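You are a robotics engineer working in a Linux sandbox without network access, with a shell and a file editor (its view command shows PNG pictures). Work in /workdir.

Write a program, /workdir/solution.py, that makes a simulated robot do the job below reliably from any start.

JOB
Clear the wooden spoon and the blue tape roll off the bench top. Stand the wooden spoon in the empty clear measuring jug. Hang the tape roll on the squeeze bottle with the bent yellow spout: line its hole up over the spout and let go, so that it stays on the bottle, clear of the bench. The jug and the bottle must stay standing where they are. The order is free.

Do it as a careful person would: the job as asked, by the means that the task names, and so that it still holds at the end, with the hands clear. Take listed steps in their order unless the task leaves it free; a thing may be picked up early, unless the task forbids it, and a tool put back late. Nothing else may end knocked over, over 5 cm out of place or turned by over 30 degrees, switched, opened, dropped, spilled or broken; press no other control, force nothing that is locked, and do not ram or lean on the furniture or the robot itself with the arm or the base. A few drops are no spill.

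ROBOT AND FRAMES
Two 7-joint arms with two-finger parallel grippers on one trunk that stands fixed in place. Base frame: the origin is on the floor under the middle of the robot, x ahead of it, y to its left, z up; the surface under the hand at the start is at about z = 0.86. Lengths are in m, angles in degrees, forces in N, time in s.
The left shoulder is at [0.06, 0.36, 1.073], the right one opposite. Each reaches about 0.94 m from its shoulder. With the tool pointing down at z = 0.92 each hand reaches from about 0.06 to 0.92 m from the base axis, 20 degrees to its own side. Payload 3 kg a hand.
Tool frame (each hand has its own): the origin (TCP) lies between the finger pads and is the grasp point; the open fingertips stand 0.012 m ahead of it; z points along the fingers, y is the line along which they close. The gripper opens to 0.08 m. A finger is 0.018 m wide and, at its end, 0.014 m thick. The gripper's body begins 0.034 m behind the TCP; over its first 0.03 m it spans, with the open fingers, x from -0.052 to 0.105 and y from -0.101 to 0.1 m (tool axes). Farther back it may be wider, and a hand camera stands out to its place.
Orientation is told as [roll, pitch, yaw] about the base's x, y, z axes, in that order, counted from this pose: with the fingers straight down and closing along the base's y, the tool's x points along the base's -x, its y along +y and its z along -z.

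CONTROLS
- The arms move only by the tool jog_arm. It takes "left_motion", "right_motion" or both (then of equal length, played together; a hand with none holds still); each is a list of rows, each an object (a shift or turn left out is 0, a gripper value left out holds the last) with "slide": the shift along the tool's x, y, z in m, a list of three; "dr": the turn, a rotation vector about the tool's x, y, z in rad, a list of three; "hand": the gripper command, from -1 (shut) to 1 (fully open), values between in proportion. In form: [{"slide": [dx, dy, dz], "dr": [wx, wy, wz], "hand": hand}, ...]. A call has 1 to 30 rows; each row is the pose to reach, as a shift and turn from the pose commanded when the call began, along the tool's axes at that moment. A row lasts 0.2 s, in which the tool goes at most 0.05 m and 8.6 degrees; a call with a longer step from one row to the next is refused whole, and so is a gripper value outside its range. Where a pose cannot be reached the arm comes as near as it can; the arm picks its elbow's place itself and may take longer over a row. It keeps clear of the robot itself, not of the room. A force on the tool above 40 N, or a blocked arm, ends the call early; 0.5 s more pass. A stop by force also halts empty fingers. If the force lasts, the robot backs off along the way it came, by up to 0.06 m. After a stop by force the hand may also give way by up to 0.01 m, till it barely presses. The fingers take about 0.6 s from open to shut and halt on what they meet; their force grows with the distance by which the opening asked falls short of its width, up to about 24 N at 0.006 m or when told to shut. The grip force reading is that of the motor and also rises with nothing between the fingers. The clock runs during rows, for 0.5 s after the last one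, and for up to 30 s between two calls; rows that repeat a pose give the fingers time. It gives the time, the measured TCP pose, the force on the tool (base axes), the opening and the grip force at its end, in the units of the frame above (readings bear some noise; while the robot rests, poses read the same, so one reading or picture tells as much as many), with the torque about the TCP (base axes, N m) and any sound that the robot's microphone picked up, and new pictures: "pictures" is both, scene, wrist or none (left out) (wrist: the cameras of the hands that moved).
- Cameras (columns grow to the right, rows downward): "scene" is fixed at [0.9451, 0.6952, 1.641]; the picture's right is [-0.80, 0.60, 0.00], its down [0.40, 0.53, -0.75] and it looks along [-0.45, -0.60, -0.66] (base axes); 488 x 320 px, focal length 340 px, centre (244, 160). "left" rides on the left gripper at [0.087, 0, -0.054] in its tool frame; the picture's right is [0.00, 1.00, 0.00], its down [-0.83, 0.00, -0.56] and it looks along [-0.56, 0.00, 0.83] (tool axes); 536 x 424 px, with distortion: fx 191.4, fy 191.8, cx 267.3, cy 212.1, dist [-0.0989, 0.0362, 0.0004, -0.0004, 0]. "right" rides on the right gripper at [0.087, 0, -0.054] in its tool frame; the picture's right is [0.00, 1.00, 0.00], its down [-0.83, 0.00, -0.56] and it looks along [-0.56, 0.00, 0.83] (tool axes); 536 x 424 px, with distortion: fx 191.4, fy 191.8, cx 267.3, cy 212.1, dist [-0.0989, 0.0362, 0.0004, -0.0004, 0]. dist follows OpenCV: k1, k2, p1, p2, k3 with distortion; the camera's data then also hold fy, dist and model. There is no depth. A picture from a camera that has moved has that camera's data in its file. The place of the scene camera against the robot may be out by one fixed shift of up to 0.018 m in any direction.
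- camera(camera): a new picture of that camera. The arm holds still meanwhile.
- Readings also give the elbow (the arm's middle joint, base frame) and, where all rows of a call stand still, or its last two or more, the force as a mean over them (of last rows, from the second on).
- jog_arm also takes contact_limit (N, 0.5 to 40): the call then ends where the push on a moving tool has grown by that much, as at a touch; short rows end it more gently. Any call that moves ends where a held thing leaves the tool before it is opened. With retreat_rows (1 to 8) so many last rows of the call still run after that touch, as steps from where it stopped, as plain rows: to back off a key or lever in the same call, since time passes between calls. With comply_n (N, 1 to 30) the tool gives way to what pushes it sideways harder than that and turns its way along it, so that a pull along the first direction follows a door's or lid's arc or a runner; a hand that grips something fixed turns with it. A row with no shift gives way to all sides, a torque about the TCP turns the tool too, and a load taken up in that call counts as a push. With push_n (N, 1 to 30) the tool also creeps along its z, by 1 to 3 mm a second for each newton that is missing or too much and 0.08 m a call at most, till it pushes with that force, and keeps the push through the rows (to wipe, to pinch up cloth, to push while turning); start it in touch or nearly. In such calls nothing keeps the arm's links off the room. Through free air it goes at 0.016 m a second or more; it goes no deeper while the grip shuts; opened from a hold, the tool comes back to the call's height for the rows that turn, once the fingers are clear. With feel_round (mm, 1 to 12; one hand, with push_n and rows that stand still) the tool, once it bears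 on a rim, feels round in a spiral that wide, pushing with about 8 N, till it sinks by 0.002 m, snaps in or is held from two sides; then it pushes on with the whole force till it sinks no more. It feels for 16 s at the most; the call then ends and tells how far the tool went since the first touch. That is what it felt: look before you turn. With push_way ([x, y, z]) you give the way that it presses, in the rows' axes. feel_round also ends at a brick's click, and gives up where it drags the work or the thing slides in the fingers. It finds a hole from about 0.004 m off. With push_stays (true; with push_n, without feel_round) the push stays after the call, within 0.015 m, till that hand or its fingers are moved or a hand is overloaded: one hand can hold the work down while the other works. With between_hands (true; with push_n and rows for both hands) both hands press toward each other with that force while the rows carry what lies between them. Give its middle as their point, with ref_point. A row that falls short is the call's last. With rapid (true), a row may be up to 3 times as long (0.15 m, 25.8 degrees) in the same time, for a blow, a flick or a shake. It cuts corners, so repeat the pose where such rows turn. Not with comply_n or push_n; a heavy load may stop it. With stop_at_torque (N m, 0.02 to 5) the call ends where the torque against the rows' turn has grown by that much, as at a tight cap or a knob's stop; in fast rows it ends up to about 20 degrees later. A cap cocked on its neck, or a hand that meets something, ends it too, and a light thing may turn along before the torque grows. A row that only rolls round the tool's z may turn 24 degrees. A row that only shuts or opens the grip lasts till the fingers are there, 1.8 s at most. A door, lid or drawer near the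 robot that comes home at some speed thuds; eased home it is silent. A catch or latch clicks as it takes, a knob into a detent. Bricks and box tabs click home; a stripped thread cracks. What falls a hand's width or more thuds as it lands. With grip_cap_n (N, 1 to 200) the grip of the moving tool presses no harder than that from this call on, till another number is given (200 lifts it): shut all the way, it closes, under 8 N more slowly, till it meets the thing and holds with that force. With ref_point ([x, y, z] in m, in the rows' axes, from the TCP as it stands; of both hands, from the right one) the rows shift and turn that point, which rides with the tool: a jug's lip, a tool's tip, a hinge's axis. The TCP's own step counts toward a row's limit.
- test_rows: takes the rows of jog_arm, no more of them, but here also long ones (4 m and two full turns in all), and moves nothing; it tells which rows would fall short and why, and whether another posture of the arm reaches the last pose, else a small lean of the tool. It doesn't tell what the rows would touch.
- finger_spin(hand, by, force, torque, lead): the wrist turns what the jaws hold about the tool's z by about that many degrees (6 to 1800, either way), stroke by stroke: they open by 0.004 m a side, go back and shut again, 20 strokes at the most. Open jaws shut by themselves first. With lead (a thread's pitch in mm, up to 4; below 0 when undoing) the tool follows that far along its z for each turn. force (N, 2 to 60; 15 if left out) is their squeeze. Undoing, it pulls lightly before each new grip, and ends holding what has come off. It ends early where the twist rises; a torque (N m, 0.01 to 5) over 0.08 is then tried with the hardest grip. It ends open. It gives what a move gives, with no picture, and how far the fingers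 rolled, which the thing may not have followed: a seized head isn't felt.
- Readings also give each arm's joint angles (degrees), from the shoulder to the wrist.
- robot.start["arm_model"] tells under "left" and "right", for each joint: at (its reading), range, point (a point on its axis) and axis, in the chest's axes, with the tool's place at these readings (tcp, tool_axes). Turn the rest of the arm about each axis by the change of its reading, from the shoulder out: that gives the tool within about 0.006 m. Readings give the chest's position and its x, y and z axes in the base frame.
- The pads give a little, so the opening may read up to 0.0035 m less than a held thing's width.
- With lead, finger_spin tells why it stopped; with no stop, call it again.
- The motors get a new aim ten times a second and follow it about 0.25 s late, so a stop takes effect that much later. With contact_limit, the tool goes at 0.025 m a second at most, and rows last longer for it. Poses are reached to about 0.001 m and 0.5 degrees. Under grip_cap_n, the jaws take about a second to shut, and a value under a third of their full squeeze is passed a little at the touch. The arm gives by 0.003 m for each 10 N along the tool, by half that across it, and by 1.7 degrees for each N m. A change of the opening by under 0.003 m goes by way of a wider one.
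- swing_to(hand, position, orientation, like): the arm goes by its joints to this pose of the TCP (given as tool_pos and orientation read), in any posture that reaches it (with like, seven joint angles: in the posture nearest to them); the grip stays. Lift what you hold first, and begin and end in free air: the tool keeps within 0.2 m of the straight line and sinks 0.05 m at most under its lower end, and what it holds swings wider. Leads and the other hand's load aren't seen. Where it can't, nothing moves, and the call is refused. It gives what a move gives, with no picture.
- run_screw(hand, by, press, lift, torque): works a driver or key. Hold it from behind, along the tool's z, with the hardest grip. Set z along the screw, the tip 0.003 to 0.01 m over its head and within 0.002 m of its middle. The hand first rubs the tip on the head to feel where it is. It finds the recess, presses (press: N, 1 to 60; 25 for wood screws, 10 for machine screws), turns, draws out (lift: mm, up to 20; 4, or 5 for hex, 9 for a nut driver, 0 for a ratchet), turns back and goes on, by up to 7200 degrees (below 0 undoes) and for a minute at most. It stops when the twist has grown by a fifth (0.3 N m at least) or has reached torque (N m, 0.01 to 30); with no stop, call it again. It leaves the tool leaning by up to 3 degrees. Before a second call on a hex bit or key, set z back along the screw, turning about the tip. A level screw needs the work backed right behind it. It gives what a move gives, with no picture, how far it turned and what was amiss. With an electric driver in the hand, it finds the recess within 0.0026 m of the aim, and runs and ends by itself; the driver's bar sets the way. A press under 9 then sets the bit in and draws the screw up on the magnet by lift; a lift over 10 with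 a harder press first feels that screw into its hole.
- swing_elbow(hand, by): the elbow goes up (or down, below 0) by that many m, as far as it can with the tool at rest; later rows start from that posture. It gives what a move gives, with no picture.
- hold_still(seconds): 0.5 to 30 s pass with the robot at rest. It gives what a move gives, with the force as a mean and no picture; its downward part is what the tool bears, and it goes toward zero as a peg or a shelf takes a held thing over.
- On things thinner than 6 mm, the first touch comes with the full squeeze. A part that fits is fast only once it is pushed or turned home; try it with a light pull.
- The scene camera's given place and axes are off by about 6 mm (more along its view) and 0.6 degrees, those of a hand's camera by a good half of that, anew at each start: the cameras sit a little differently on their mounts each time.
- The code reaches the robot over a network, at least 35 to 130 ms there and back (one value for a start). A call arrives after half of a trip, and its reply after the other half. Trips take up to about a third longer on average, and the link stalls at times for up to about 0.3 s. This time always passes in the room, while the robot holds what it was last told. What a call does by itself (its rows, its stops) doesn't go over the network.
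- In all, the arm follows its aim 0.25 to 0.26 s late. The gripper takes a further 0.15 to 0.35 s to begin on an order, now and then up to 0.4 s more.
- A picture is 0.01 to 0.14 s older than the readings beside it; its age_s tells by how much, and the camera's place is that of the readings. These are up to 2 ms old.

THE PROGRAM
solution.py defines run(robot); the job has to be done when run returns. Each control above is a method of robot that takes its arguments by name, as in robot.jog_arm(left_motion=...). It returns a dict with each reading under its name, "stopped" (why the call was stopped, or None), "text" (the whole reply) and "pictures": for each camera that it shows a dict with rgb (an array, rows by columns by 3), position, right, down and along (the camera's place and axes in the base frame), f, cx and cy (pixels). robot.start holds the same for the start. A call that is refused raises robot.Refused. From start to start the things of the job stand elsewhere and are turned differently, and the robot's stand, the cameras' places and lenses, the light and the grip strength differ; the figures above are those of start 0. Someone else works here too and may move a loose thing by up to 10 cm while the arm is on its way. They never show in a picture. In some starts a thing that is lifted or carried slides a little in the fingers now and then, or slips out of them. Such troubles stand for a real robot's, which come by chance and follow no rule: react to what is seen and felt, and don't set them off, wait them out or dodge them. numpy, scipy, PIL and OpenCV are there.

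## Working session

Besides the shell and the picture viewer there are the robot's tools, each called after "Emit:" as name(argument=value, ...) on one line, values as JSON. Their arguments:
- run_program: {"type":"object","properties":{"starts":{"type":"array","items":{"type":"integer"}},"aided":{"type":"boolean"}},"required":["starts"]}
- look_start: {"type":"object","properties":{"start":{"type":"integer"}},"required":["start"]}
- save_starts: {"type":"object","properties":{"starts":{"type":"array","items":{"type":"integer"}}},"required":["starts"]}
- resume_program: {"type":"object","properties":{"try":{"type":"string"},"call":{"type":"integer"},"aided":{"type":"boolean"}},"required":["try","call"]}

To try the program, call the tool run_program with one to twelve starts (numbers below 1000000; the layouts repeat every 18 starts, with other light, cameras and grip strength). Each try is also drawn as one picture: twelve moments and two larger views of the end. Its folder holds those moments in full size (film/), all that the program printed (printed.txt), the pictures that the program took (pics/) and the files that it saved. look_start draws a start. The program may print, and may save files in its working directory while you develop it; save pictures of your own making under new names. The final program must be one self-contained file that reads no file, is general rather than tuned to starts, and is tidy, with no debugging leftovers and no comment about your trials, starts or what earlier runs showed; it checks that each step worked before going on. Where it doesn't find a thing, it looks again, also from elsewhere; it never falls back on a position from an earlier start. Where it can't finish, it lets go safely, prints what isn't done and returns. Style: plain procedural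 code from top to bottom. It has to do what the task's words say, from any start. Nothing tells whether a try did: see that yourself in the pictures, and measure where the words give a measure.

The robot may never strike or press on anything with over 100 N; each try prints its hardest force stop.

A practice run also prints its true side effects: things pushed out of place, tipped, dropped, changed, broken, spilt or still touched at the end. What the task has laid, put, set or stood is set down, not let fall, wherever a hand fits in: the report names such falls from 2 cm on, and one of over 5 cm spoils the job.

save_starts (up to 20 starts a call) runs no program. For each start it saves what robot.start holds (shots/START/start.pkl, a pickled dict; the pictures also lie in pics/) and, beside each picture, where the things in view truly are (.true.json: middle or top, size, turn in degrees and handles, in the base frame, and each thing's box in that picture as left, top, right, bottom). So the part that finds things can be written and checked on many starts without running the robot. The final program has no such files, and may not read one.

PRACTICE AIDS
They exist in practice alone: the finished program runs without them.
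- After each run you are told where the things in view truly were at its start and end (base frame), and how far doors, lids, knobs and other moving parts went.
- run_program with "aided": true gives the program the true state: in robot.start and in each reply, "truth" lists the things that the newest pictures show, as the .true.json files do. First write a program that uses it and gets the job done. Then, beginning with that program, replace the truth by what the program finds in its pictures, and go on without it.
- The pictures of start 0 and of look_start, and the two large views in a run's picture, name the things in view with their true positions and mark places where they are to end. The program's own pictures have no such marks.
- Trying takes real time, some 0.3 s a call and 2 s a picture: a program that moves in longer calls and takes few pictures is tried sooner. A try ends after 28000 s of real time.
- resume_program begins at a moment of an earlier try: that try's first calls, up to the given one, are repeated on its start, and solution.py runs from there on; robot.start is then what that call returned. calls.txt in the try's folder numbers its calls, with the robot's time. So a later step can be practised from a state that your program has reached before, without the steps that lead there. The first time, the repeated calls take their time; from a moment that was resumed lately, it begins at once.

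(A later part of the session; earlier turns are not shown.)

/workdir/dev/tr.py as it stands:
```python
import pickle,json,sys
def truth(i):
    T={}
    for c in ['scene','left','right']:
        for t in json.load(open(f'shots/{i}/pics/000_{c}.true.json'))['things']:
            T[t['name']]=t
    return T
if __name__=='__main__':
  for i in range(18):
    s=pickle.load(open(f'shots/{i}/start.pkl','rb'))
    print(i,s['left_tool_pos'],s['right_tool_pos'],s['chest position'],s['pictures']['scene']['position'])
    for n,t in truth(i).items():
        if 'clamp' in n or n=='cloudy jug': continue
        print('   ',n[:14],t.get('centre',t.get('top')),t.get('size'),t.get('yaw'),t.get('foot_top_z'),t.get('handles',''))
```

```bash
cd /workdir && cat src/c_arm.py src/d_move.py
```

```text
# ---------------------------------------------------------------- the arm's model

def arm_model(start, hand):
    """Joint points and axes of one arm in the base frame, at the joint angles 'at'."""
    model = start['arm_model'][hand]
    chest = np.array(start['chest position']), np.array(start['chest axes']).T
    axes = np.array(model['axis']) @ chest[1].T
    tool = Rotation.from_matrix(chest[1] @ np.array(model['tool_axes']).T).as_matrix()
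    return {'hand': hand, 'at': np.array(model['at']), 'range': np.array(model['range']).T,
            'points': placed(chest, model['point']), 'axes': axes / np.linalg.norm(axes, axis=1, keepdims=True),
            'tool': (placed(chest, model['tcp']), tool)}


def arm_frames(arm, joints):
    """Joint points, joint axes and tool poses for rows of joint angles."""
    angles = np.radians(joints - arm['at'])
    shift, spin = np.zeros((len(joints), 3)), np.tile(np.eye(3), (len(joints), 1, 1))
    points, axes = [], []
    for point, axis, angle in zip(arm['points'], arm['axes'], angles.T):
        points.append(shift + spin @ point)
        axes.append(spin @ axis)
        spin = spin @ turn_by(np.outer(angle, axis))
        shift = points[-1] - spin @ point
    return np.stack(points, 1), np.stack(axes, 1), (shift + spin @ arm['tool'][0], spin @ arm['tool'][1])


def solve_arm(arm, seeds, targets, rounds):
    """Joint angles near the seeds that bring the tool to the targets, and by how much they miss."""
    low, high = arm['range'] + [[JOINT_MARGIN], [-JOINT_MARGIN]]
    low[3] = STRAIGHTEST_ELBOW
    joints = np.array(seeds, float)
    for left in range(rounds, -1, -1):
        points, axes, tool = arm_frames(arm, joints)
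        error = np.hstack([targets[0] - tool[0], 0.2 * rotation_vector(targets[1] @ tool[1].transpose(0, 2, 1))])
        miss = np.linalg.norm(error, axis=1)
        if not left or miss.max() < 1e-4:
            return joints, miss
        effect = np.concatenate([np.cross(axes, tool[0][:, None] - points), 0.2 * axes], 2)
        wish = (effect @ error[..., None])[..., 0]
        effect[((joints <= low) & (wish < 0)) | ((joints >= high) & (wish > 0))] = 0
        damping = (1e-4 + 0.02 * miss)[:, None, None] * np.eye(6)
        step = (effect @ np.linalg.solve(effect.transpose(0, 2, 1) @ effect + damping, error[..., None]))[..., 0]
        step = np.degrees(step) / np.maximum(1, np.abs(step).max(1, keepdims=True) / 0.4)
        joints = np.clip(joints + step, low, high)


def first_guesses(arm, places):
    """Three elbow-up postures facing each place, with the wrist rolled differently."""
    toward = places - arm['points'][0]
    joints = np.tile(ELBOW_UP, (3, len(places), 1))
    joints[..., 0] = heading(toward.T) * arm['axes'][0, 2]
    joints[..., 6] = arm['range'][:, 6].mean() + np.array([[-110], [0], [110]])
    return joints.reshape(-1, 7)


# ---------------------------------------------------------------- keeping clear

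def balls(points, radius):
    points = np.reshape(points, (-1, 3))
    return np.column_stack([points, np.broadcast_to(radius, len(points))])


def box_balls(low, high, radius):
    sides = [np.linspace(a + radius, b - radius, 1 + int(np.ceil((b - a - 2 * radius) / (1.9 * radius) - 1e-6)))
             for a, b in zip(low, high)]
    return balls(list(itertools.product(*sides)), radius)


def hand_balls():
    """The gripper's body, its camera and the wrist, as balls in the tool frame."""
    return np.vstack([box_balls((-0.022, -0.103, -0.075), (0.022, 0.103, -0.034), 0.0125),
                      box_balls((-0.028, -0.103, -0.125), (0.028, 0.103, -0.069), 0.028),
                      box_balls((-0.054, -0.021, -0.091), (-0.024, 0.021, -0.044), 0.015),
                      box_balls((0.03, -0.021, -0.091), (0.109, 0.021, -0.047), 0.015),
                      balls([[0, y, -0.13] for y in (-0.065, 0.065)], 0.028),
                      balls([[0, 0, z] for z in (-0.145, -0.2, -0.24)], 0.055)])


def thing_balls(name, pose):
    if name == 'spoon':
        shape = [balls(np.outer(np.linspace(-0.144, 0.066, 15), [1, 0, 0]), 0.006),
                 balls([[x, y, 0.002] for x in (0.087, 0.107, 0.127) for y in (-0.013, 0.013)] + [[0.14, 0, 0.002]], 0.009)]
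    elif name == 'tape':
        shape = [balls(circle(0.049, 0, 20), 0.011)]
    elif name == 'jug':
        shape = [balls(circle(0.05, RIM_HEIGHT - 0.007, 24), 0.008), balls([0, 0, 0.055], 0.05),
                 balls([[-0.086, 0, z] for z in (0.035, 0.055, 0.075, 0.096)] + [[-0.068, 0, 0.096], [0.063, 0, 0.1]], 0.011)]
    else:
        spout = np.array([np.interp(np.arange(0, 7.1, 0.5), range(len(SPOUT)), column) for column in SPOUT.T]).T
        shape = [balls([[0, 0, z] for z in (0.03, 0.055, 0.08, 0.106)], 0.037), balls([0, 0, 0.145], 0.0215),
                 balls(circle(0.0155, 0.159, 10), 0.007), balls(np.insert(spout[:, :2], 1, 0, axis=1), spout[:, 2])]
    shape = np.vstack(shape)
    return balls(placed(pose, shape[:, :3]), shape[:, 3])


def load_balls(job, hand):
    """The fingers and what they hold, as balls in the tool frame."""
    fingers = [[0, side * (opening(job, hand) / 2 + y), z, radius]
               for side in (-1, 1) for y, z, radius in ((0.007, 0.003, 0.009), (0.014, -0.02, 0.013))]
    held = job['held']
    return np.vstack([fingers, thing_balls(held['name'], held['pose'])]) if held else np.array(fingers)


def arm_balls(arm, joints, carried):
    """Centres (a row for each posture) and radii of the balls that cover forearm, hand and load."""
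    points, axes, tool = arm_frames(arm, joints)
    forearm = np.sign((arm['points'][3] - arm['points'][4]) @ arm['axes'][4]) * axes[:, 4]
    on_forearm = points[:, None, 4] + FOREARM[:, :1] * forearm[:, None] - FOREARM[:, 1:2] * axes[:, None, 5]
    on_tool = np.vstack([hand_balls(), carried])
    centres = tool[0][:, None] + on_tool[:, :3] @ tool[1].transpose(0, 2, 1)
    return np.concatenate([on_forearm, centres], 1), np.append(FOREARM[:, 2], on_tool[:, 3])


def map_clutter(views, things):
    """Distance over the bench from whatever covers it, the things of the job aside."""
    xs, ys = (np.arange(*WORK_AREA[k:k + 2], CLUTTER_CELL) for k in (0, 2))
    points = np.stack(np.meshgrid(xs, ys, [BENCH], indexing='ij'), -1)[:, :, 0]
    seen = np.array([sample(view['valid'], project(view, points)) for view in views])
    bare = np.array([sample(view['bare'], project(view, points)) for view in views])
    covered = (seen.max(0) > 0.5) & ((seen * bare).max(0) < 0.5)
    for pose in things.values():
        covered &= np.linalg.norm((points - pose[0])[..., :2], axis=-1) > 0.068
    covered = ndimage.binary_opening(covered, np.ones((2, 2)))
    return CLUTTER_CELL * (ndimage.distance_transform_edt(~covered) - ndimage.distance_transform_edt(covered))


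def crowding(job, hand, joints, carried, ignored):
    """For each posture, a cost for coming near anything, and the least gap to a known thing.

    The clutter's height is not known, so it is taken to be tall and only adds to the cost.
    """
    other = 'left' if hand == 'right' else 'right'
    centres, radii = arm_balls(job['arms'][other], joint_angles(job, other)[None], np.zeros((0, 4)))
    solids = np.vstack([balls(centres[0], radii + 0.03)[radii > 0.025]]
                       + [thing_balls(name, pose) for name, pose in job['things'].items() if name not in ignored])
    centres, radii = arm_balls(job['arms'][hand], joints, carried)
    gap = np.array([(cdist(row, solids[:, :3]) - solids[:, 3]).min(1) for row in centres]) - radii
    above = centres[..., 2] - BENCH - radii
    cells = (centres[..., :2] - WORK_AREA[::2]) / CLUTTER_CELL
    beside = ndimage.map_coordinates(job['clutter'], np.moveaxis(cells, -1, 0), order=1, mode='nearest') - radii
    cost = 0.0
    for room, margin, weight in ((gap, 0.04, 3), (above, 0.015, 3), (np.maximum(beside, above - CLUTTER_HEIGHT), 0.03, 1)):
        lack = np.maximum(1 - room / margin, 0)
        cost = cost + weight * (lack.max(1) ** 2 + 5 * (lack ** 2).mean(1))
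    return cost, gap.min(1)


def best_path(job, hand, paths, costs, ignored):
    """Of equally long lists of tool poses: the cheapest one's cost, its number and its first posture."""
    arm = job['arms'][hand]
    joints = first_guesses(arm, np.array([path[0][0] for path in paths]))
    numbers = np.tile(np.arange(len(paths)), 3)
    postures = np.zeros((len(numbers), 0, 7))
    for step in range(len(paths[0])):
        joints, miss = solve_arm(arm, joints, stacked([paths[n][step] for n in numbers]), 12 if step else 40)
        postures = np.concatenate([postures, joints[:, None]], 1)[miss < 0.001]
        joints, numbers = joints[miss < 0.001], numbers[miss < 0.001]
        if not len(numbers):
            return np.inf, None, None
    cost, gap = crowding(job, hand, postures.reshape(-1, 7), np.zeros((0, 4)), ignored)
    cost = np.where(gap > 0, cost, np.inf).reshape(len(numbers), -1).max(1) + np.asarray(costs)[numbers]
    slack = np.minimum(postures - arm['range'][0], arm['range'][1] - postures)
    slack[..., 3] = np.minimum(slack[..., 3], postures[..., 3] - STRAIGHTEST_ELBOW + 10)
    slack[..., 5] = np.minimum(slack[..., 5], MOST_FOLDED_WRIST - postures[..., 5])
    cost += 3 * (np.maximum(1 - slack / 30, 0) ** 2).max(1).sum(1)
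    cost += (np.abs(postures[..., [2, 4]]).max(1) ** 2).sum(1) / 100 ** 2
    cost += np.abs(postures[:, 0] - joint_angles(job, hand)).max(1) / 400
    best = np.argmin(cost)
    return cost[best], numbers[best], postures[best, 0]


def best_crossing(job, hand, goal):
    """Postures that lead from the present one to the goal, over whatever stands between."""
    arm = job['arms'][hand]
    ends = []
    for joints in (joint_angles(job, hand), goal):
        place, spin = (part[0] for part in arm_frames(arm, joints[None])[2])
        inward = (arm['points'][0] - place) * [1, 1, 0]
        lifts = [(place + up * UP + back * inward, spin) for up in (0.07, 0.15, 0.25) for back in (0, 0.12)]
        raised = solve_arm(arm, np.tile(joints, (len(lifts), 1)), stacked(lifts), 15)[0]
        ends.append([np.linspace(joints, via, 5) for via in [joints, *raised]])
    routes = np.array([np.vstack([out, np.linspace(out[-1], into[-1], 16)[1:-1], into[::-1]])
                       for out in ends[0] for into in ends[1]])
    cost, gap = crowding(job, hand, routes.reshape(-1, 7), load_balls(job, hand), ())
    cost = (cost + 100 * (gap < 0.005)).reshape(len(routes), -1).sum(1)
    return routes[np.argmin(cost + np.abs(np.diff(routes, axis=1)).max(2).sum(1) / 100)]


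def viewing_posture(job, hand, posture, name):
    """A posture near the given one from which the camera sees a thing past the fingers' load."""
    arm, view = job['arms'][hand], job['held']['view']
    place, spin = (part[0] for part in arm_frames(arm, posture[None])[2])
    shifts = np.vstack([circle(reach, 0.02, 12) for reach in (0.07, 0.11, 0.15)])
    joints = solve_arm(arm, np.tile(posture, (len(shifts), 1)), stacked([(place + s, spin) for s in shifts]), 20)[0]
    points = thing_balls(name, job['things'][name])[:, :3]
    room = np.minimum(ndimage.distance_transform_edt(np.pad(view['valid'][20:-20, 20:-20], 20)) / 30, 1)
    shown = [sample(room, project(view, placed(inverse(tool), points))).mean()
             for tool in zip(*arm_frames(arm, joints)[2])]
    cost = crowding(job, hand, joints, load_balls(job, hand), ())[0]
    return joints[np.argmax(shown - 0.1 * cost - 0.5 * np.linalg.norm(shifts, axis=1))]


# ---------------------------------------------------------------- moving and looking

class Setback(Exception):
    """A step did not work; the hand backs out and the job goes on from what is then seen."""


def tool_pose(job, hand):
    return np.array(job['now'][hand + '_tool_pos']), turn('xyz', job['now'][hand + '_orientation']) @ TOOL_DOWN


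def joint_angles(job, hand):
    return np.array(job['now'][hand + '_joint angles'])


def opening(job, hand):
    return job['now'][hand + '_gripper_width']


def jog(job, hand, rows, **options):
    job['now'] = job['robot'].jog_arm(**{hand + '_motion': rows}, **options)


def set_opening(job, hand, width):
    jog(job, hand, [{'hand': width / 0.04 - 1}] * 2)


def as_rows(start, poses):
    steps = [compose(inverse(start), pose) for pose in poses]
    return [{'slide': place.tolist(), 'dr': rotation_vector(spin).tolist()} for place, spin in steps]


def follow(job, hand, poses, pace, **options):
    """Move the tool through the poses, by at most pace metres a row, easing in and out."""
    poses = [tool_pose(job, hand), *poses]
    lengths = [max(far, angle / 170, 1e-6) / pace for far, angle in map(apart, poses, poses[1:])]
    marks = np.append(0, np.cumsum(lengths))
    places, spins = stacked(poses)
    spins = Slerp(marks, Rotation.from_matrix(spins))
    cuts = np.linspace(0, marks[-1], int(marks[-1] / 24) + 2)
    for begin, end in zip(cuts, cuts[1:]):
        count = int(end - begin) + 3
        speeds = np.minimum(np.minimum(np.arange(1, count + 1), np.arange(count, 0, -1)), 3)
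        at = np.minimum(begin + (end - begin) * np.cumsum(speeds) / speeds.sum(), end)
        way = zip(np.array([np.interp(at, marks, column) for column in places.T]).T, spins(at).as_matrix())
        rows = as_rows(tool_pose(job, hand), way)
        jog(job, hand, rows + rows[-1:], **options)
        check_hold(job)
        if job['now']['stopped']:
            break
    far, angle = apart(tool_pose(job, hand), poses[-1])
    if far > 0.005 or angle > 3:
        raise Setback(f"the {hand} hand ended {far:.3f} m short ({job['now']['stopped'] or 'out of reach'})")


def check_hold(job):
    held = job['held']
    if held and opening(job, held['hand']) < LEAST_WIDTH[held['name']]:
        job['held'], job['surveyed'] = None, False
        raise Setback(f"the {held['name']} is not in the fingers")


def travel(job, hand, goal):
    """Take the arm to a posture, by the clearest way."""
    places, spins = arm_frames(job['arms'][hand], best_crossing(job, hand, goal)[1:])[2]
    follow(job, hand, zip(places, spins), 0.03 if job['held'] else 0.042)


def settle_elbow(job, hand, posture):
    """The arm places its elbow itself; put it where the plan has found room for it."""
    if np.abs(joint_angles(job, hand) - posture).max() > 12:
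        job['now'] = job['robot'].swing_to(hand=hand, position=job['now'][hand + '_tool_pos'],
                                           orientation=job['now'][hand + '_orientation'], like=posture.tolist())
        check_hold(job)


def travel_near(job, hand, pose):
    """Take the tool to a pose in free air, or as near to it as the arm reaches."""
    arm = job['arms'][hand]
    if apart(tool_pose(job, hand), pose)[0] > 0.02:
        travel(job, hand, solve_arm(arm, first_guesses(arm, pose[0][None])[1:2], stacked([pose]), 40)[0][0])


def park(job, hand):
    travel_near(job, hand, (PARKED * [1, HANDS[hand], 1], TOOL_DOWN))


def take_view(job, hand):
    """A new wrist picture as a view, with its camera placed in the tool frame."""
    view = make_view(job['robot'].camera(camera=hand)['pictures'][hand])
    return {**moved_view(view, inverse(tool_pose(job, hand))), 'opening': opening(job, hand)}


def corrected(job, hand, view):
    """The view from where its camera truly sits, without the gripper."""
    view = {**view, 'position': view['position'] + job['camera_error'][hand], 'valid': view['valid'].copy()}
    blank(view, gripper_shapes(view['opening']))
    return view


def look(job, hand):
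    """A new wrist view in the base frame; a held thing is measured in the fingers and blanked."""
    view = corrected(job, hand, take_view(job, hand))
    held = job['held']
    if held:
        pose, score = fit_held(view, held['name'], held['pose'])
        if score > SURE[held['name']]:
            held['pose'] = pose
        blank(view, held_shapes(held['name'], held['pose']))
        held['view'] = view
    return moved_view(view, tool_pose(job, hand))
```

```bash
cd /workdir && cat src/e_job.py; cat dev/hook.py; cat dev/mk.sh dev/ed.py
```

```text
# ---------------------------------------------------------------- planning the two moves

def grips(name):
    """Ways to hold a lying thing, as (cost, pose of the thing in the tool frame).

    The hand leans back about its closing axis, which keeps it more upright when the thing is
    tilted forward; its camera is behind (0) or in front (180).
    """
    if name == 'spoon':
        ways = [(near + level + camera / 120, [-back, 0, 0.0065 + 0.00011 * abs(lean)], lean, camera)
                for near, back in ((0, 0.055), (1, 0.025), (1, 0.085), (3, 0.12))
                for level, lean in ((0, 8), (1, -6), (2, 20)) for camera in (0, 180)]
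    else:
        ways = [(cost, [0, side * TAPE_WALL, 0.008], lean, camera) for side in (-1, 1) for cost, lean, camera in
                ((0, 20, 0), (0.5, 8, 0), (0, 20, 180), (0.5, 8, 180), (0.5, 32, 180), (2, 41, 180))]
    return [(cost, inverse((np.array(place), turn('y', -lean) @ turn('z', camera) @ TOOL_DOWN)))
            for cost, place, lean, camera in ways]


def drawn_back(tool, distance):
    return shifted(tool, -distance * tool[1][:, 2])


def picking_paths(name, pose, grip):
    """Tool poses high over, just over and at a lying thing; the roll can be taken anywhere round."""
    yaws = range(0, 360, 15) if name == 'tape' else [0]
    tools = [compose(compose(pose, (np.zeros(3), turn('z', yaw))), inverse(grip)) for yaw in yaws]
    return [[shifted(tool, up * UP) for up in (0.09, 0.03, 0)] for tool in tools]


def placing_paths(job, name, grip):
    """Costs and tool poses of the ways to bring a thing home; the last pose is the hand's way off."""
    if name == 'spoon':
        ways = [(1.0 * (np.cos(np.radians(toward)) > 0.8),
                 [compose(job['things']['jug'], spoon_in_jug(toward, 30, [-0.02, 0, z])) for z in (0.145, 0.085, 0.03, 0.002)])
                for toward in range(0, 360, 15)]
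    else:
        ways = [(cost, [compose(job['things']['bottle'], tape_on_bottle(*row)) for row in rows]) for cost, rows in THREADINGS]
    paths = [[compose(pose, inverse(grip)) for pose in poses] for _, poses in ways]
    return [cost for cost, _ in ways], [path + [drawn_back(path[-1], 0.06)] for path in paths]


def plan_placing(job, name, hand, grip):
    costs, paths = placing_paths(job, name, grip)
    return best_path(job, hand, paths, costs, [name])


def plan_picking(job, name):
    """The hand, grip, path number and first posture that serve best for both picking and placing."""
    picks = []
    for hand, (style, (cost, grip)) in itertools.product(HANDS, enumerate(grips(name))):
        paths = picking_paths(name, job['things'][name], grip)
        more, number, posture = best_path(job, hand, paths, np.zeros(len(paths)), [name])
        picks.append((cost + more + 3 * job['failed'].count((name, hand, style)), hand, style, grip, number, posture))
    least, plan = np.inf, None
    for cost, hand, style, grip, number, posture in sorted(picks, key=lambda pick: pick[0]):
        if cost < least:
            cost += plan_placing(job, name, hand, grip)[0]
        if cost < least:
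            least, plan = cost, (hand, style, grip, number, posture)
    if plan is None:
        raise Setback(f'no arm can both reach the {name} and bring it home')
    return plan


# ---------------------------------------------------------------- the steps of the job

def is_home(job, name):
    return name in job['things'] and job['things'][name][0][2] > BENCH + 0.05


def locate(job, views, name, area):
    """Pose and score of a thing within an area; once lifted, it may also be at its goal."""
    things = job['things']
    fits = [{'spoon': find_spoon, 'tape': find_tape, 'bottle': find_bottle, 'jug': find_jug}[name](views, area)]
    if name == 'spoon' and name in job['lifted']:
        fits.append(find_standing_spoon(views, things['jug']))
    if name == 'tape' and name in job['lifted']:
        fits.append(find_hanging_tape(views, things['bottle']))
    return max(fits, key=lambda fit: fit[1])


def survey(job):
    """Look over the whole bench, and from further places if a thing is not seen."""
    for hand in HANDS:
        park(job, hand)
        set_opening(job, hand, 0.08)
    shots, things = [], job['things']
    for x, sides in ((0.58, (0.1, 0.44)), (0.5, (0.27, 0.6))):
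        for hand, side in HANDS.items():
            for y in sides:
                spin = turn('y', 15) @ TOOL_DOWN
                travel_near(job, hand, ([x, side * y, 1.28] - spin @ CAMERA, spin))
                shots.append((hand, tool_pose(job, hand), take_view(job, hand)))
            park(job, hand)
            if hand not in job['camera_error']:
                first = moved_view(make_view(job['robot'].start['pictures'][hand]), inverse(job['first_poses'][hand]))
                job['camera_error'][hand] = camera_error([first] + [view for own, _, view in shots if own == hand])
        views = [moved_view(corrected(job, hand, view), tool) for hand, tool, view in shots]
        unseen = []
        for name in ('jug', 'bottle', 'spoon', 'tape'):
            pose, score = locate(job, views, name, WORK_AREA)
            if score > SURE[name]:
                things[name] = pose
            elif name in HOMES or name not in things:
                things.pop(name, None)
                unseen.append(name)
        if not unseen:
            break
    job['clutter'] = map_clutter(views, things)
    job['surveyed'] = True


def look_again(job, hand, name, slack):
    """Correct a thing's pose from close by; more than slack metres off, the plan no longer holds."""
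    known = job['things'][name]
    views = [look(job, hand)]
    if sample(views[0]['valid'], project(views[0], thing_balls(name, known)[:, :3])).mean() < LEAST_SHOWN[name]:
        return
    pose, score = refit(views, name, known)
    if score < CLEAR[name]:
        found, better = locate(job, views, name, around(known, 0.2))
        if better > 1.3 * score:
            pose, score = found, better
    if score < SURE[name]:
        job['surveyed'] = False
        raise Setback(f'the {name} is not where it was')
    job['things'][name] = pose
    shift = placed(inverse(known), pose[0]) * [0.3 if name == 'spoon' else 1, 1, 1]
    if np.linalg.norm(shift) > slack or apart(known, pose)[1] > 12:
        job['trying'] = None
        raise Setback(f'the {name} has been moved')


def pick_up(job, name):
    hand, style, grip, number, posture = plan_picking(job, name)
    take_turn(job, hand)
    job['trying'] = name, hand, style
    set_opening(job, hand, OPEN_TO_PICK[name])
    travel(job, hand, posture)
    settle_elbow(job, hand, posture)
    for step, slack in ((1, 0.02), (2, 0.008)):
        look_again(job, hand, name, slack)
        path = picking_paths(name, job['things'][name], grip)[number]
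        follow(job, hand, [path[step]], 0.02, **({'contact_limit': 4} if step == 2 else {}))
    look_again(job, hand, name, 0.006)
    set_opening(job, hand, 0)
    if not LEAST_WIDTH[name] < opening(job, hand) < 2.6 * LEAST_WIDTH[name]:
        set_opening(job, hand, OPEN_TO_PICK[name])
        raise Setback(f'the fingers did not close on the {name}')
    grip = compose(inverse(tool_pose(job, hand)), job['things'].pop(name))
    grip[0][1] = grips(name)[style][1][0][1]
    job['held'] = {'name': name, 'hand': hand, 'pose': grip, 'path': path, 'posture': posture, 'way_out': []}
    job['lifted'].add(name)
    follow(job, hand, [path[0]], 0.015)


def put_back(job):
    """Lay the held thing down where it was taken from."""
    held = job['held']
    travel(job, held['hand'], held['posture'])
    try:
        follow(job, held['hand'], held['path'], 0.01, contact_limit=10)
    except Setback:
        pass
    job['held'], job['surveyed'] = None, False
    set_opening(job, held['hand'], OPEN_TO_PICK[held['name']])


def way_home(job):
    """Path number and first posture for the held thing, as it now lies in the fingers."""
    held = job['held']
    cost, number, posture = plan_placing(job, held['name'], held['hand'], held['pose'])
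    if not np.isfinite(cost):
        job['surveyed'] = False
        raise Setback(f"the {held['name']} cannot be brought home in this grip")
    return number, posture


def bring_home(job):
    """Take the held thing home in stages, checking the grip and the goal before each."""
    held = job['held']
    name, hand = held['name'], held['hand']
    look(job, hand)
    travel(job, hand, viewing_posture(job, hand, way_home(job)[1], HOMES[name]))
    look_again(job, hand, HOMES[name], 0.02)
    number, posture = way_home(job)
    planned = held['pose']
    travel(job, hand, posture)
    settle_elbow(job, hand, posture)
    for first, last, pace in STAGES[name]:
        look_again(job, hand, HOMES[name], 0.015)
        path = placing_paths(job, name, held['pose'])[1][number]
        held['way_out'] = path[:first][::-1]
        far, angle = apart(planned, held['pose'])
        if far > 0.015 or angle > 10:
            raise Setback(f'the {name} has shifted in the fingers')
        follow(job, hand, path[first:last], pace)
    job['things'][name] = compose(tool_pose(job, hand), held['pose'])
    job['held'] = None
    set_opening(job, hand, OPEN_TO_LEAVE[name])
    follow(job, hand, path[-1:], 0.01)
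    job['surveyed'] = False


def take_turn(job, hand):
    """Only one arm works at a time."""
    if job['hand'] != hand:
        park(job, job['hand'])
    job['hand'] = hand


def back_out(job):
    """After a setback, leave the tight place by the way that the hand came."""
    hand, held = job['hand'], job['held']
    try:
        if held:
            follow(job, hand, held['way_out'] or [tool_pose(job, hand)], 0.008)
            held['way_out'] = []
        elif tool_pose(job, hand)[0][2] < BENCH + 0.25:
            follow(job, hand, [drawn_back(tool_pose(job, hand), 0.06)], 0.015)
    except Setback as setback:
        print('While backing out:', setback)


def move_thing(job, name):
    """Bring one thing home, trying again after setbacks until the pictures show it there."""
    for attempts_left in range(ATTEMPTS, -1, -1):
        try:
            if job['held'] and not (attempts_left and job['surveyed'] and job['held']['name'] == name):
                put_back(job)
            if not job['held'] and not job['surveyed']:
                survey(job)
            if is_home(job, name) or not attempts_left:
                return
            if not job['held'] and not {name, HOMES[name]} <= set(job['things']):
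                print(f'The {name} or the {HOMES[name]} is nowhere to be seen.')
                return
            if not job['held']:
                pick_up(job, name)
            bring_home(job)
        except (Setback, job['robot'].Refused) as setback:
            print('Setback:', setback)
            job['failed'].append(job['trying'])
            back_out(job)


def run(robot):
    job = {'robot': robot, 'now': robot.start, 'arms': {hand: arm_model(robot.start, hand) for hand in HANDS},
           'camera_error': {}, 'things': {}, 'clutter': np.ones((1, 1)), 'surveyed': False, 'lifted': set(),
           'hand': 'left', 'held': None, 'trying': None, 'failed': []}
    job['first_poses'] = {hand: tool_pose(job, hand) for hand in HANDS}
    for name in ('spoon', 'tape', 'spoon'):
        move_thing(job, name)
    for name, home in HOMES.items():
        print(f'Done: the {name} is at the {home}.' if is_home(job, name) else f'Not done: the {name} is not at the {home}.')


# ======== development wrapper
import pickle as _pk, time as _tm
_run=run; _ALL=[]; _LOG=[]; _SH=[]; _J={}
def _log(*a): _LOG.append(' '.join(str(x) for x in a))
class _Spy:
    def __init__(s,r): s.r=r; s.start=r.start; s.Refused=r.Refused; s.last=r.start; s.truth={}; s.n=0
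    def jog_arm(s,**k):
        s.n+=1; s.last=s.r.jog_arm(**k)
        if s.last['stopped']: _log('STOP',s.n,s.last['t'],s.last['stopped'])
        h=[x for x in k if x.endswith('_motion')][0][:-7]; r=s.last
        _ALL.append('%d t%.1f %s %d %s %s F%s w%s g%s %s'%(s.n,r['t'],h[0],len(k[h+'_motion']),r[h+'_tool_pos'],r[h+'_orientation'],r[h+'_wrist_force'],r[h+'_gripper_width'],r[h+'_grasp_force'],r['text'].count('sound') and [l for l in r['text'].splitlines() if 'sound' in l]))
        return s.last
    def __getattr__(s,n):
        def f(**k):
            s.n+=1; r=getattr(s.r,n)(**k)
            if n=='swing_to': _log('  swing',s.n,'%.1fs'%(r['t']-s.last['t']),np.round(np.array(r[k['hand']+'_joint angles'])-k['like']),np.round(1000*(np.array(r[k['hand']+'_tool_pos'])-k['position']),1)); s.last=r
            if n=='camera':
                d={a:b for a,b in s.last.items() if a!='pictures'}; d['pictures']=r['pictures']; d['truth']=r.get('truth'); d['n']=s.n
                j=_J['job']; d['held']=j['held'] and {a:b for a,b in j['held'].items() if a!='view'}; d['things']=dict(j['things']); d['cam']=dict(j['camera_error']); _SH.append(d)
                s.truth={t['name']:t for t in r.get('truth') or []}
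            return r
        return f
_N={'spoon':'wooden spoon','tape':'masking tape roll','bottle':'wash bottle','jug':'cloudy measuring jug'}
def _err(job,name,pose):
    t=job['robot'].truth.get(_N[name])
    if not t or pose is None: return ''
    c={'spoon':[0,0,.002],'tape':[0,0,0],'bottle':[.015,0,.1045],'jug':[-.0135,0,.0545]}[name]
    return 'err %s'%np.round(1000*(placed(pose,c)-t['centre'])).astype(int)
def _wrap(name,after):
    f=globals()[name]
    def g(*a,**k):
        r=f(*a,**k); after(r,*a,**k); return r
    globals()[name]=g
_r=lambda x,n=3:np.round(x,n)
_pt=globals()['tool_pose']
def tool_pose(job,hand): _J['job']=job; return _pt(job,hand)
_wrap('plan_picking',lambda r,job,name:_log('plan',name,r[0],'style',r[1],'path',r[3],_r(r[4],0),'t',job['now']['t']))
_wrap('locate',lambda r,job,v,name,area:_log('  locate',name,_r(r[0][0]),*_J.get('sc')))
for _f in ('find_spoon','find_tape','find_bottle','find_jug'): _wrap(_f,lambda r,*a:_J.__setitem__('sc',[round(r[1],2)]))
for _f in ('find_standing_spoon','find_hanging_tape'): _wrap(_f,lambda r,*a:_J['sc'].append(round(r[1],2)))
_wrap('fit_held',lambda r,v,name,last:_log('  held',name,'s%.2f'%r[1],_r(1000*r[0][0],1),'turn',_r(np.degrees(rotation_vector(r[0][1]@last[1].T)),1),'w',v['opening'],_err(_J['job'],name,compose(_pt(_J['job'],_J['job']['hand']),r[0]))))
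_wrap('refit',lambda r,v,name,g:len(v)==1 and _log('  refit',_J['job']['robot'].n,name,'s%.2f'%r[1],_r(1000*(r[0][0]-g[0])[:2],1),round(heading((g[1].T@r[0][1])[:,0]),1),_err(_J['job'],name,r[0])))
_wrap('way_home',lambda r,job:_log('place',r[0],_r(r[1],0)))
_SHORT=[]
def print(*a): _log('>>',*a); _SHORT.append(' '.join(map(str,a))+' @%d'%_J['job']['robot'].n)
def run(robot):
    import builtins
    try: _run(_Spy(robot))
    finally:
        _pk.dump({'start':dict(robot.start),'shots':_SH},open('shots.pkl','wb')); open('all.txt','w').write('\n'.join(_ALL)+'\n'); open('log.txt','w').write('\n'.join(_LOG)+'\n')
        builtins.print('\n'.join(_SHORT))
#!/bin/bash
cd /workdir
cat src/[a-z]_*.py > solution.py
[ "$1" = final ] || cat dev/hook.py >> solution.py
python3 -c "import ast;ast.parse(open('solution.py').read())" && wc -l solution.py
def sub(f,*pairs):
    s=open(f).read()
    for a,b in pairs:
        assert a in s,(f,a)
        s=s.replace(a,b)
    open(f,'w').write(s)
def swap(f,start,end,text):
    s=open(f).read(); a=s.index(start); b=s.index(end,a) if end else len(s)
    open(f,'w').write(s[:a]+text+s[b:])
```

```bash
cd /workdir && ls runs | tail -8; cat dev/lib.py; cat runs/014_start4/log.txt; cat runs/014_start4/printed.txt
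```

```text
011_start31
011_start33
011_start34
012_start5
013_start3
014_start0
014_start3
014_start4
import glob,pickle,sys,time
sys.path.insert(0,'/workdir/dev')
exec(''.join(open(f).read() for f in sorted(glob.glob('/workdir/src/[a-z]_*.py'))))
from geo import save,hcat,vcat
from tr import truth as truth0
np.set_printoptions(precision=3,suppress=True,linewidth=170)
def tpose(r,h): return np.array(r[h+'_tool_pos']),turn('xyz',r[h+'_orientation'])@TOOL_DOWN
def tview(r,h,e=np.zeros(3)):
    v=make_view(r['pictures'][h]); v['rgb']=r['pictures'][h]['rgb']
    if h!='scene':
        T=tpose(r,h); v=moved_view(v,inverse(T)); v['position']=v['position']+e; blank(v,gripper_shapes(r[h+'_gripper_width'])); v=moved_view(v,T)
    return v
def true_poses(ts):
    T={t['name']:t for t in ts}; o={}
    if 'wooden spoon' in T: t=T['wooden spoon']; o['spoon']=standing(*t['centre'][:2],t['yaw'],BENCH+.006)
    if 'masking tape roll' in T: t=T['masking tape roll']; o['tape']=standing(*t['centre'][:2],0,BENCH+.0095)
    if 'wash bottle' in T: t=T['wash bottle']; p=standing(*t['centre'][:2],t['yaw']+180); o['bottle']=shifted(p,-.015*p[1][:,0])
    if 'cloudy measuring jug' in T: t=T['cloudy measuring jug']; p=standing(*t['centre'][:2],t['yaw']); o['jug']=shifted(p,.0135*p[1][:,0])
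    return o
def err(p,t): return '%5.1f %5.1f %6.1f'%(*(1000*(p[0]-t[0])[:2]),heading((t[1].T@p[1])[:,0]))
def draw(v,parts,pose,im=None,col=(255,0,0)):
    im=np.ascontiguousarray(v['rgb']).copy() if im is None else im
    for n,P,s,k in parts:
        h=cv2.convexHull(project(v,placed(pose,P)).astype(np.float32)); cv2.polylines(im,[np.round(h*16).astype(np.int32)],True,col,1,cv2.LINE_AA,4)
    return im
def layout_job(i):
    s=pickle.load(open(f'shots/{i}/start.pkl','rb')); ts=list(truth0(i).values())
    f=glob.glob(f'runs/011_start{i+18}/survey.pkl')
    if f:
        D=pickle.load(open(f[0],'rb')); V=[tview(d,list(d['pictures'])[0]) for d in D[1:]]; ts=sum([d['truth'] for d in D],[])
    else: V=[tview(s,h) for h in('left','right','scene')]
    job={'now':dict(s),'arms':{h:arm_model(s,h) for h in HANDS},'things':true_poses(ts),'held':None,'failed':[]}
    job['clutter']=map_clutter(V,job['things'])
    for h in HANDS:
        arm=job['arms'][h]; p=(PARKED*[1,HANDS[h],1],TOOL_DOWN)
        q,m=solve_arm(arm,first_guesses(arm,p[0][None])[1:2],stacked([p]),40); job['now'][h+'_joint angles']=q[0]
    return job
def shots(run): return pickle.load(open(f'runs/{run}/shots.pkl','rb'))['shots']
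def shot(run,n): return [d for d in shots(run) if d['n']>=n][0]
def local_view(d):
    h=list(d['pictures'])[0]; v=tview(d,h,d['cam'].get(h,np.zeros(3))); return moved_view(v,inverse(tpose(d,h))),tpose(d,h)
def zoom(v,name,items,box,k=4):
    """items: (parts,pose,colour)"""
    src=v['rgb'] if name=='rgb' else np.repeat((255*v[name]).astype(np.uint8)[...,None],3,-1)
    src=(src*(0.6+0.4*v['valid'][...,None])).astype(np.uint8)
    im=cv2.resize(np.ascontiguousarray(src[box[2]:box[3],box[0]:box[1]]),None,fx=k,fy=k,interpolation=cv2.INTER_CUBIC)
    for parts,pose,col in items:
        for n,P,s,_ in parts:
            h=cv2.convexHull(((project(v,placed(pose,P))-[box[0],box[2]]+.5)*k-.5).astype(np.float32)); cv2.polylines(im,[np.round(h*16).astype(np.int32)],True,col,1,cv2.LINE_AA,4)
    return im
NAMES={'spoon':'wooden spoon','tape':'masking tape roll','bottle':'wash bottle','jug':'cloudy measuring jug'}
def true_of(d,name): return {t['name']:t for t in d['truth'] or []}.get(NAMES[name])
  locate jug [ 0.679 -0.431  0.86 ] 0.37
  locate bottle [0.576 0.303 0.86 ] 0.56
  locate spoon [ 0.716 -0.019  0.866] 0.69
  locate tape [0.619 0.449 0.869] 0.69
plan spoon right style 0 path 0 [37. 37. -4. 81. -6. 61. 83.] t 30.3
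  swing 17 1.2s [ 0.  0. -1. -0.  0.  0. -0.] [ 0.2 -0.7 -0.1]
  refit 18 spoon s0.63 [-0.6  0.4] -0.2 err [-2  0  0]
  refit 20 spoon s0.44 [0.2 0.1] 0.2 err [-2  0  0]
  refit 20 spoon s0.44 [ 2.2 -0.9] 0.6 err [-2  0  0]
  refit 20 spoon s0.39 [-4.4  2.6] 1.3 err [-53  55   0]
  locate spoon [ 0.715 -0.019  0.866] 0.44
  refit 22 spoon s0.34 [ 0.1 -0.4] -0.2 err [-2  0  0]
  refit 22 spoon s0.34 [-4.  -1.3] 0.4 err [-2  0  0]
  refit 22 spoon s0.29 [-5.  -1.8] 1.3 err [-63  66   0]
  locate spoon [ 0.715 -0.019  0.866] 0.34
  held spoon s0.78 [-53.2  -1.2  15.1] turn [0.  1.6 0. ] w 0.0109 err [-1  0 -1]
place 10 [-18.  24.   5.  75.  39. 112.  57.]
  held spoon s0.77 [-53.3  -1.6  15.4] turn [ 0.  -0.3  0. ] w 0.0109 err [-1  0  1]
  refit 27 jug s0.70 [-1.1  0.9] -0.0 err [-2  1 -1]
place 10 [-19.  24.   5.  75.  39. 112.  57.]
  swing 29 1.5s [-0.  1.  0. -2.  0.  1.  1.] [ 0.  -0.5 -0.1]
  held spoon s0.80 [-53.2  -1.7  15.4] turn [0.  0.2 0.1] w 0.0109 err [-2  0  0]
  held spoon s0.80 [-53.6  -1.9  15.7] turn [-0. -0. -0.] w 0.0109 err [-2  0  0]
>> Setback: the left hand ended 0.005 m short (out of reach)
>> Setback: the left hand ended 0.005 m short (out of reach)
  locate jug [ 0.679 -0.432  0.86 ] 0.34
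  locate bottle [0.575 0.303 0.86 ] 0.55
  locate spoon [ 0.656 -0.383  0.983] 0.19 0.83
  locate tape [0.619 0.449 0.869] 0.7
plan tape left style 6 path 1 [ -9.   4.  -4. 137.  -0.  18.   1.] t 122.9
  refit 62 tape s0.96 [ 2.  -0.2] 0.0 err [0 0 0]
  refit 64 tape s0.03 [16.7  3.2] 0.0 err [ 27 -95   0]
  refit 64 tape s0.87 [2.3 4. ] 0.0 err [-1  0  0]
  locate tape [0.609 0.547 0.869] 0.87
>> Setback: the tape has been moved
plan tape left style 6 path 2 [-17.   6.  -7. 135.  -5.  19.  11.] t 135.3
  refit 68 tape s0.95 [ 0.3 -0.3] 0.0 err [-1 -1  0]
  refit 70 tape s0.88 [ 0.3 -0.1] 0.0 err [-1 -1  0]
  refit 72 tape s0.73 [0.1 0. ] 0.0 err [-1 -1  0]
  held tape s0.87 [  1.2 -48.6   8.2] turn [ 0.2  0.4 -0.1] w 0.0216 err [ 1  0 -1]
place 0 [ 14.  -8.  -3. 120.   1.  57. -80.]
  held tape s0.82 [  2.5 -49.1   7.8] turn [ 0.2 -0.  -0.1] w 0.0215 err [-2  1  0]
  refit 78 bottle s0.51 [1.7 1. ] -0.3 err [0 1 0]
place 0 [  8.  -8.   2. 120.   2.  57. -81.]
  held tape s0.84 [  2.  -49.2   7.6] turn [ 0.1 -0.1 -0. ] w 0.0215 err [-1  1 -1]
  refit 80 bottle s0.55 [-0.8 -1.1] 0.5 err [-1 -1  0]
  held tape s0.90 [  2.2 -48.8   8.3] turn [ 0.2  0.1 -0.1] w 0.0215 err [-1  2 -1]
  refit 82 bottle s0.39 [1.1 1.2] 14.2 err [ 4 -1  0]
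>> Setback: the bottle has been moved
  held tape s0.90 [  2.4 -48.4   8.3] turn [-0.1 -0.   0. ] w 0.0215 err [0 2 0]
place 0 [ 15.  -6.  -4. 118.  -2.  57. -65.]
  held tape s0.83 [  2.5 -48.8   7.8] turn [-0.3 -0.2  0.1] w 0.0215 err [-2  1 -1]
  refit 86 bottle s0.32 [-0.1 -0.2] 48.5 err [16  1 -1]
  refit 86 bottle s0.52 [-0.1  0. ] -1.1 err [0 1 0]
  locate bottle [0.577 0.304 0.86 ] 0.52
>> Setback: the bottle has been moved
  held tape s0.83 [  2.4 -48.9   7.8] turn [-0. -0.  0.] w 0.0215 err [-2  1  0]
place 0 [ 14.  -8.  -4. 120.   1.  57. -81.]
  held tape s0.82 [  2.6 -49.4   7.7] turn [ 0.2  0.2 -0.1] w 0.0215 err [-1  1  0]
  refit 90 bottle s0.51 [-0.3 -0. ] 0.1 err [0 0 0]
place 0 [  9.  -8.   2. 120.   2.  57. -81.]
  held tape s0.83 [  2.3 -48.9   7.5] turn [ 0.  -0.1 -0. ] w 0.0215 err [-2  1  0]
  refit 92 bottle s0.55 [-0.5 -1. ] 0.8 err [-1 -1  0]
  held tape s0.91 [  2.8 -48.8   7.7] turn [ 0.1 -0.  -0.1] w 0.0215 err [0 2 0]
  refit 94 bottle s0.41 [1. 1.] 8.2 err [2 0 0]
  held tape s0.84 [  2.6 -48.8   8. ] turn [ 0.1 -0.1 -0. ] w 0.0215 err [-1  1 -1]
  held tape s0.85 [  2.9 -49.    7.5] turn [-0.4  0.1  0.2] w 0.0215 err [-1  2  0]
>> Setback: the left hand ended 0.005 m short (out of reach)
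>> Setback: the left hand ended 0.006 m short (out of reach)
  locate jug [ 0.679 -0.432  0.86 ] 0.35
  locate bottle [0.575 0.303 0.86 ] 0.4
  locate spoon [ 0.656 -0.383  0.983] 0.19 0.83
  locate tape [0.571 0.287 1.004] 0.13 0.9
>> Done: the spoon is at the jug.
>> Done: the tape is at the bottle.
Setback: the left hand ended 0.005 m short (out of reach) @39
Setback: the left hand ended 0.005 m short (out of reach) @47
Setback: the tape has been moved @64
Setback: the bottle has been moved @82
Setback: the bottle has been moved @86
Setback: the left hand ended 0.005 m short (out of reach) @106
Setback: the left hand ended 0.006 m short (out of reach) @112
Done: the spoon is at the jug. @125
Done: the tape is at the bottle. @125
```

```bash
cd /workdir && cat runs/014_start3/log.txt; echo; cat runs/014_start0/log.txt
```

```text
  locate jug [ 0.617 -0.418  0.86 ] 0.28
  locate bottle [0.656 0.151 0.86 ] 0.51
  locate spoon [ 0.638 -0.006  0.866] 0.67
  locate tape [0.694 0.395 0.869] 0.82
plan spoon right style 0 path 0 [ 37.  21.  -1. 108.  -9.  47.  59.] t 30.6
  swing 17 1.5s [-0. -1.  1.  1. -0. -0. -0.] [ 0.  -0.2  0. ]
  refit 18 spoon s0.62 [-3.   0.4] 0.2 err [-1  1  0]
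  refit 20 spoon s0.49 [-0.1 -0.5] -0.1 err [-1  1  0]
STOP 21 45.8 stopped in row 5 (right hand): the force on the tool changed by as much as was asked; the commanded pose now lies on the row's line, as far along as the tool got
  refit 22 spoon s0.38 [-0.1  0. ] 0.1 err [-1  1  0]
  refit 22 spoon s0.38 [2.  2.2] -1.1 err [-1  1  0]
  refit 22 spoon s0.36 [-3.2 -0.6] -0.5 err [-75  22   0]
  locate spoon [ 0.635 -0.006  0.866] 0.38
  held spoon s0.70 [-52.2   0.6  16.8] turn [0.  2.8 0.3] w 0.011 err [-1  2  0]
place 4 [-17.   9.   2.  95.  40. 105.  56.]
  held spoon s0.78 [-51.4   0.6  16.4] turn [-0.  -0.4 -0.1] w 0.011 err [1 1 2]
  refit 27 jug s0.70 [ 2.1 -0.4] 0.0 err [ 2  1 -1]
place 4 [ -4.  10. -11.  95.  42. 106.  55.]
  held spoon s0.77 [-51.4   0.7  16.2] turn [-0.   0.  -0.1] w 0.011 err [1 1 2]
  held spoon s0.76 [-51.4   0.4  16.4] turn [0. 0. 0.] w 0.011 err [1 1 2]
  locate jug [ 0.617 -0.418  0.86 ] 0.25
  locate bottle [0.656 0.151 0.86 ] 0.51
  locate spoon [ 0.6   -0.366  0.983] 0.17 0.85
  locate tape [0.694 0.395 0.869] 0.82
plan tape left style 2 path 14 [-16.  29.   8.  91.   4.  79.  20.] t 96.5
  refit 50 tape s0.97 [-1.7 -1.3] 0.0 err [ 0 -1  0]
  refit 52 tape s0.96 [-0.3 -0.1] 0.0 err [-1 -1  0]
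  refit 54 tape s0.94 [-0.2 -0.3] 0.0 err [-1 -1  0]
  held tape s0.97 [  0.  -48.3   8.5] turn [-0.1 -0.7 -0. ] w 0.0226 err [-1 -1  0]
place 0 [  79.  -21.  -59.  133.    6.   24. -203.]
  held tape s0.98 [  0.9 -48.1   8.8] turn [0.3 1.  0.1] w 0.0226 err [ 2 -1  0]
  refit 61 bottle s0.53 [ 0.5 -3.1] -1.9 err [ 1 -2 -1]
place 0 [  82.  -22.  -62.  132.    4.   26. -203.]
  swing 63 1.2s [-0. -1. -0.  0. -2. -0.  1.] [-0.1  0.2 -0.1]
  held tape s0.98 [  0.8 -48.3   8.8] turn [-0.3 -0.4 -0.1] w 0.0226 err [ 2 -1  1]
  held tape s0.93 [  1.2 -48.4   9.5] turn [-0.   0.1 -0. ] w 0.0226 err [ 3 -1  1]
  held tape s0.88 [  1.5 -48.2   9.7] turn [-0.1  0.  -0. ] w 0.0226 err [ 3 -1  2]
  held tape s0.93 [  1.3 -47.9   9.3] turn [-0.   0.2 -0. ] w 0.0226 err [ 2 -1  1]
  locate jug [ 0.617 -0.419  0.86 ] 0.25
  locate bottle [0.656 0.152 0.86 ] 0.4
  locate spoon [ 0.6   -0.366  0.983] 0.17 0.83
  locate tape [0.651 0.166 1.005] 0.14 0.76
>> Done: the spoon is at the jug.
>> Done: the tape is at the bottle.

  locate jug [ 0.621 -0.418  0.86 ] 0.37
  locate bottle [0.576 0.186 0.86 ] 0.47
  locate spoon [ 0.585 -0.19   0.866] 0.67
  locate tape [0.637 0.417 0.869] 0.83
plan spoon right style 0 path 0 [ 23.  -3.  -4. 142.  -2.  33.   9.] t 30.6
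  swing 17 1.3s [-2.  0.  2. -0. -0. -0.  0.] [-0.2  0.2 -0.1]
  refit 18 spoon s0.58 [-0.6 -1. ] -0.1 err [-2  0  0]
  refit 20 spoon s0.45 [0.1 0.8] 0.1 err [-2  1  0]
  refit 20 spoon s0.45 [-15.8  -6.3] -0.4 err [-2  1  0]
  refit 20 spoon s0.39 [-5.3 -1.9] -1.5 err [-72 -13   0]
  locate spoon [ 0.584 -0.19   0.866] 0.45
  refit 22 spoon s0.38 [ 0.1 -0.7] -0.2 err [-2  0  0]
  refit 22 spoon s0.38 [2.2 4.2] -0.6 err [-2  0  0]
  refit 22 spoon s0.48 [11.6 -3.1] -4.7 err [68 14  0]
  locate spoon [ 0.654 -0.177  0.866] 0.48
  held spoon s0.77 [-53.3  -0.8  15.8] turn [-0.   1.5 -0.2] w 0.0111 err [-2 -1  0]
place 15 [-17.  13.   3.  90.  37. 112.  50.]
  held spoon s0.75 [-55.   -0.2  15.8] turn [-0.   0.  -0.2] w 0.0111 err [ 0 -1  0]
  refit 27 jug s0.77 [1.4 0.8] -0.0 err [ 0  2 -1]
place 15 [-17.  13.   3.  90.  37. 112.  50.]
  swing 29 1.5s [ 0. -0.  0. -0.  0.  0. -0.] [ 0.   0.2 -0.1]
  held spoon s0.81 [-54.9   0.   15.4] turn [-0.   0.  -0.2] w 0.0111 err [1 0 1]
  held spoon s0.81 [-54.8  -0.2  15.6] turn [-0.   0.2 -0. ] w 0.0111 err [ 0 -1  0]
  locate jug [ 0.62  -0.419  0.86 ] 0.31
  locate bottle [0.576 0.186 0.86 ] 0.46
  locate spoon [ 0.592 -0.371  0.983] 0.16 0.82
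  locate tape [0.637 0.417 0.869] 0.83
plan tape left style 6 path 1 [ -4.   6.  -6. 135.  -3.  19.   7.] t 96.9
  refit 51 tape s0.95 [ 0.7 -0.6] 0.0 err [0 0 0]
  refit 53 tape s0.87 [-0.3 -0.3] 0.0 err [0 0 0]
  refit 55 tape s0.65 [ 0.3 -0.4] 0.0 err [ 0 -1  0]
  held tape s0.83 [  0.6 -49.8   8.5] turn [-0.  0.  0.] w 0.0232 err [ 1 -1 -1]
place 0 [ 30.   4.  -8. 105.  -1.  66. -63.]
  held tape s0.85 [  0.9 -49.    7.8] turn [ 0.1  0.1 -0. ] w 0.0232 err [-1  0 -1]
  refit 61 bottle s0.56 [ 1.7 -2.3] -2.9 err [ 0 -2  0]
place 0 [ 21.   4.   2. 105.  -2.  66. -65.]
  held tape s0.81 [  0.4 -48.6   8.2] turn [-0.1 -0.1  0. ] w 0.0232 err [-1 -1  0]
  refit 63 bottle s0.53 [-1.  -0.4] 3.9 err [ 0 -2  0]
  held tape s0.77 [  1.7 -48.7   8.2] turn [ 0.1  0.2 -0. ] w 0.0232 err [0 1 0]
  refit 65 bottle s0.43 [0.1 1.7] -1.1 err [ 0 -1  0]
  held tape s0.70 [  1.4 -48.4   7.9] turn [ 0.2 -0.2 -0.1] w 0.0232 err [-1  1  1]
  held tape s0.81 [  1.7 -48.7   8.1] turn [-0.2  0.2  0.1] w 0.0232 err [-1  1  0]
  locate jug [ 0.62  -0.419  0.86 ] 0.32
  locate bottle [0.576 0.185 0.86 ] 0.36
  locate spoon [ 0.592 -0.371  0.983] 0.16 0.84
  locate tape [0.572 0.17  1.004] 0.13 0.68
>> Done: the spoon is at the jug.
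>> Done: the tape is at the bottle.
```

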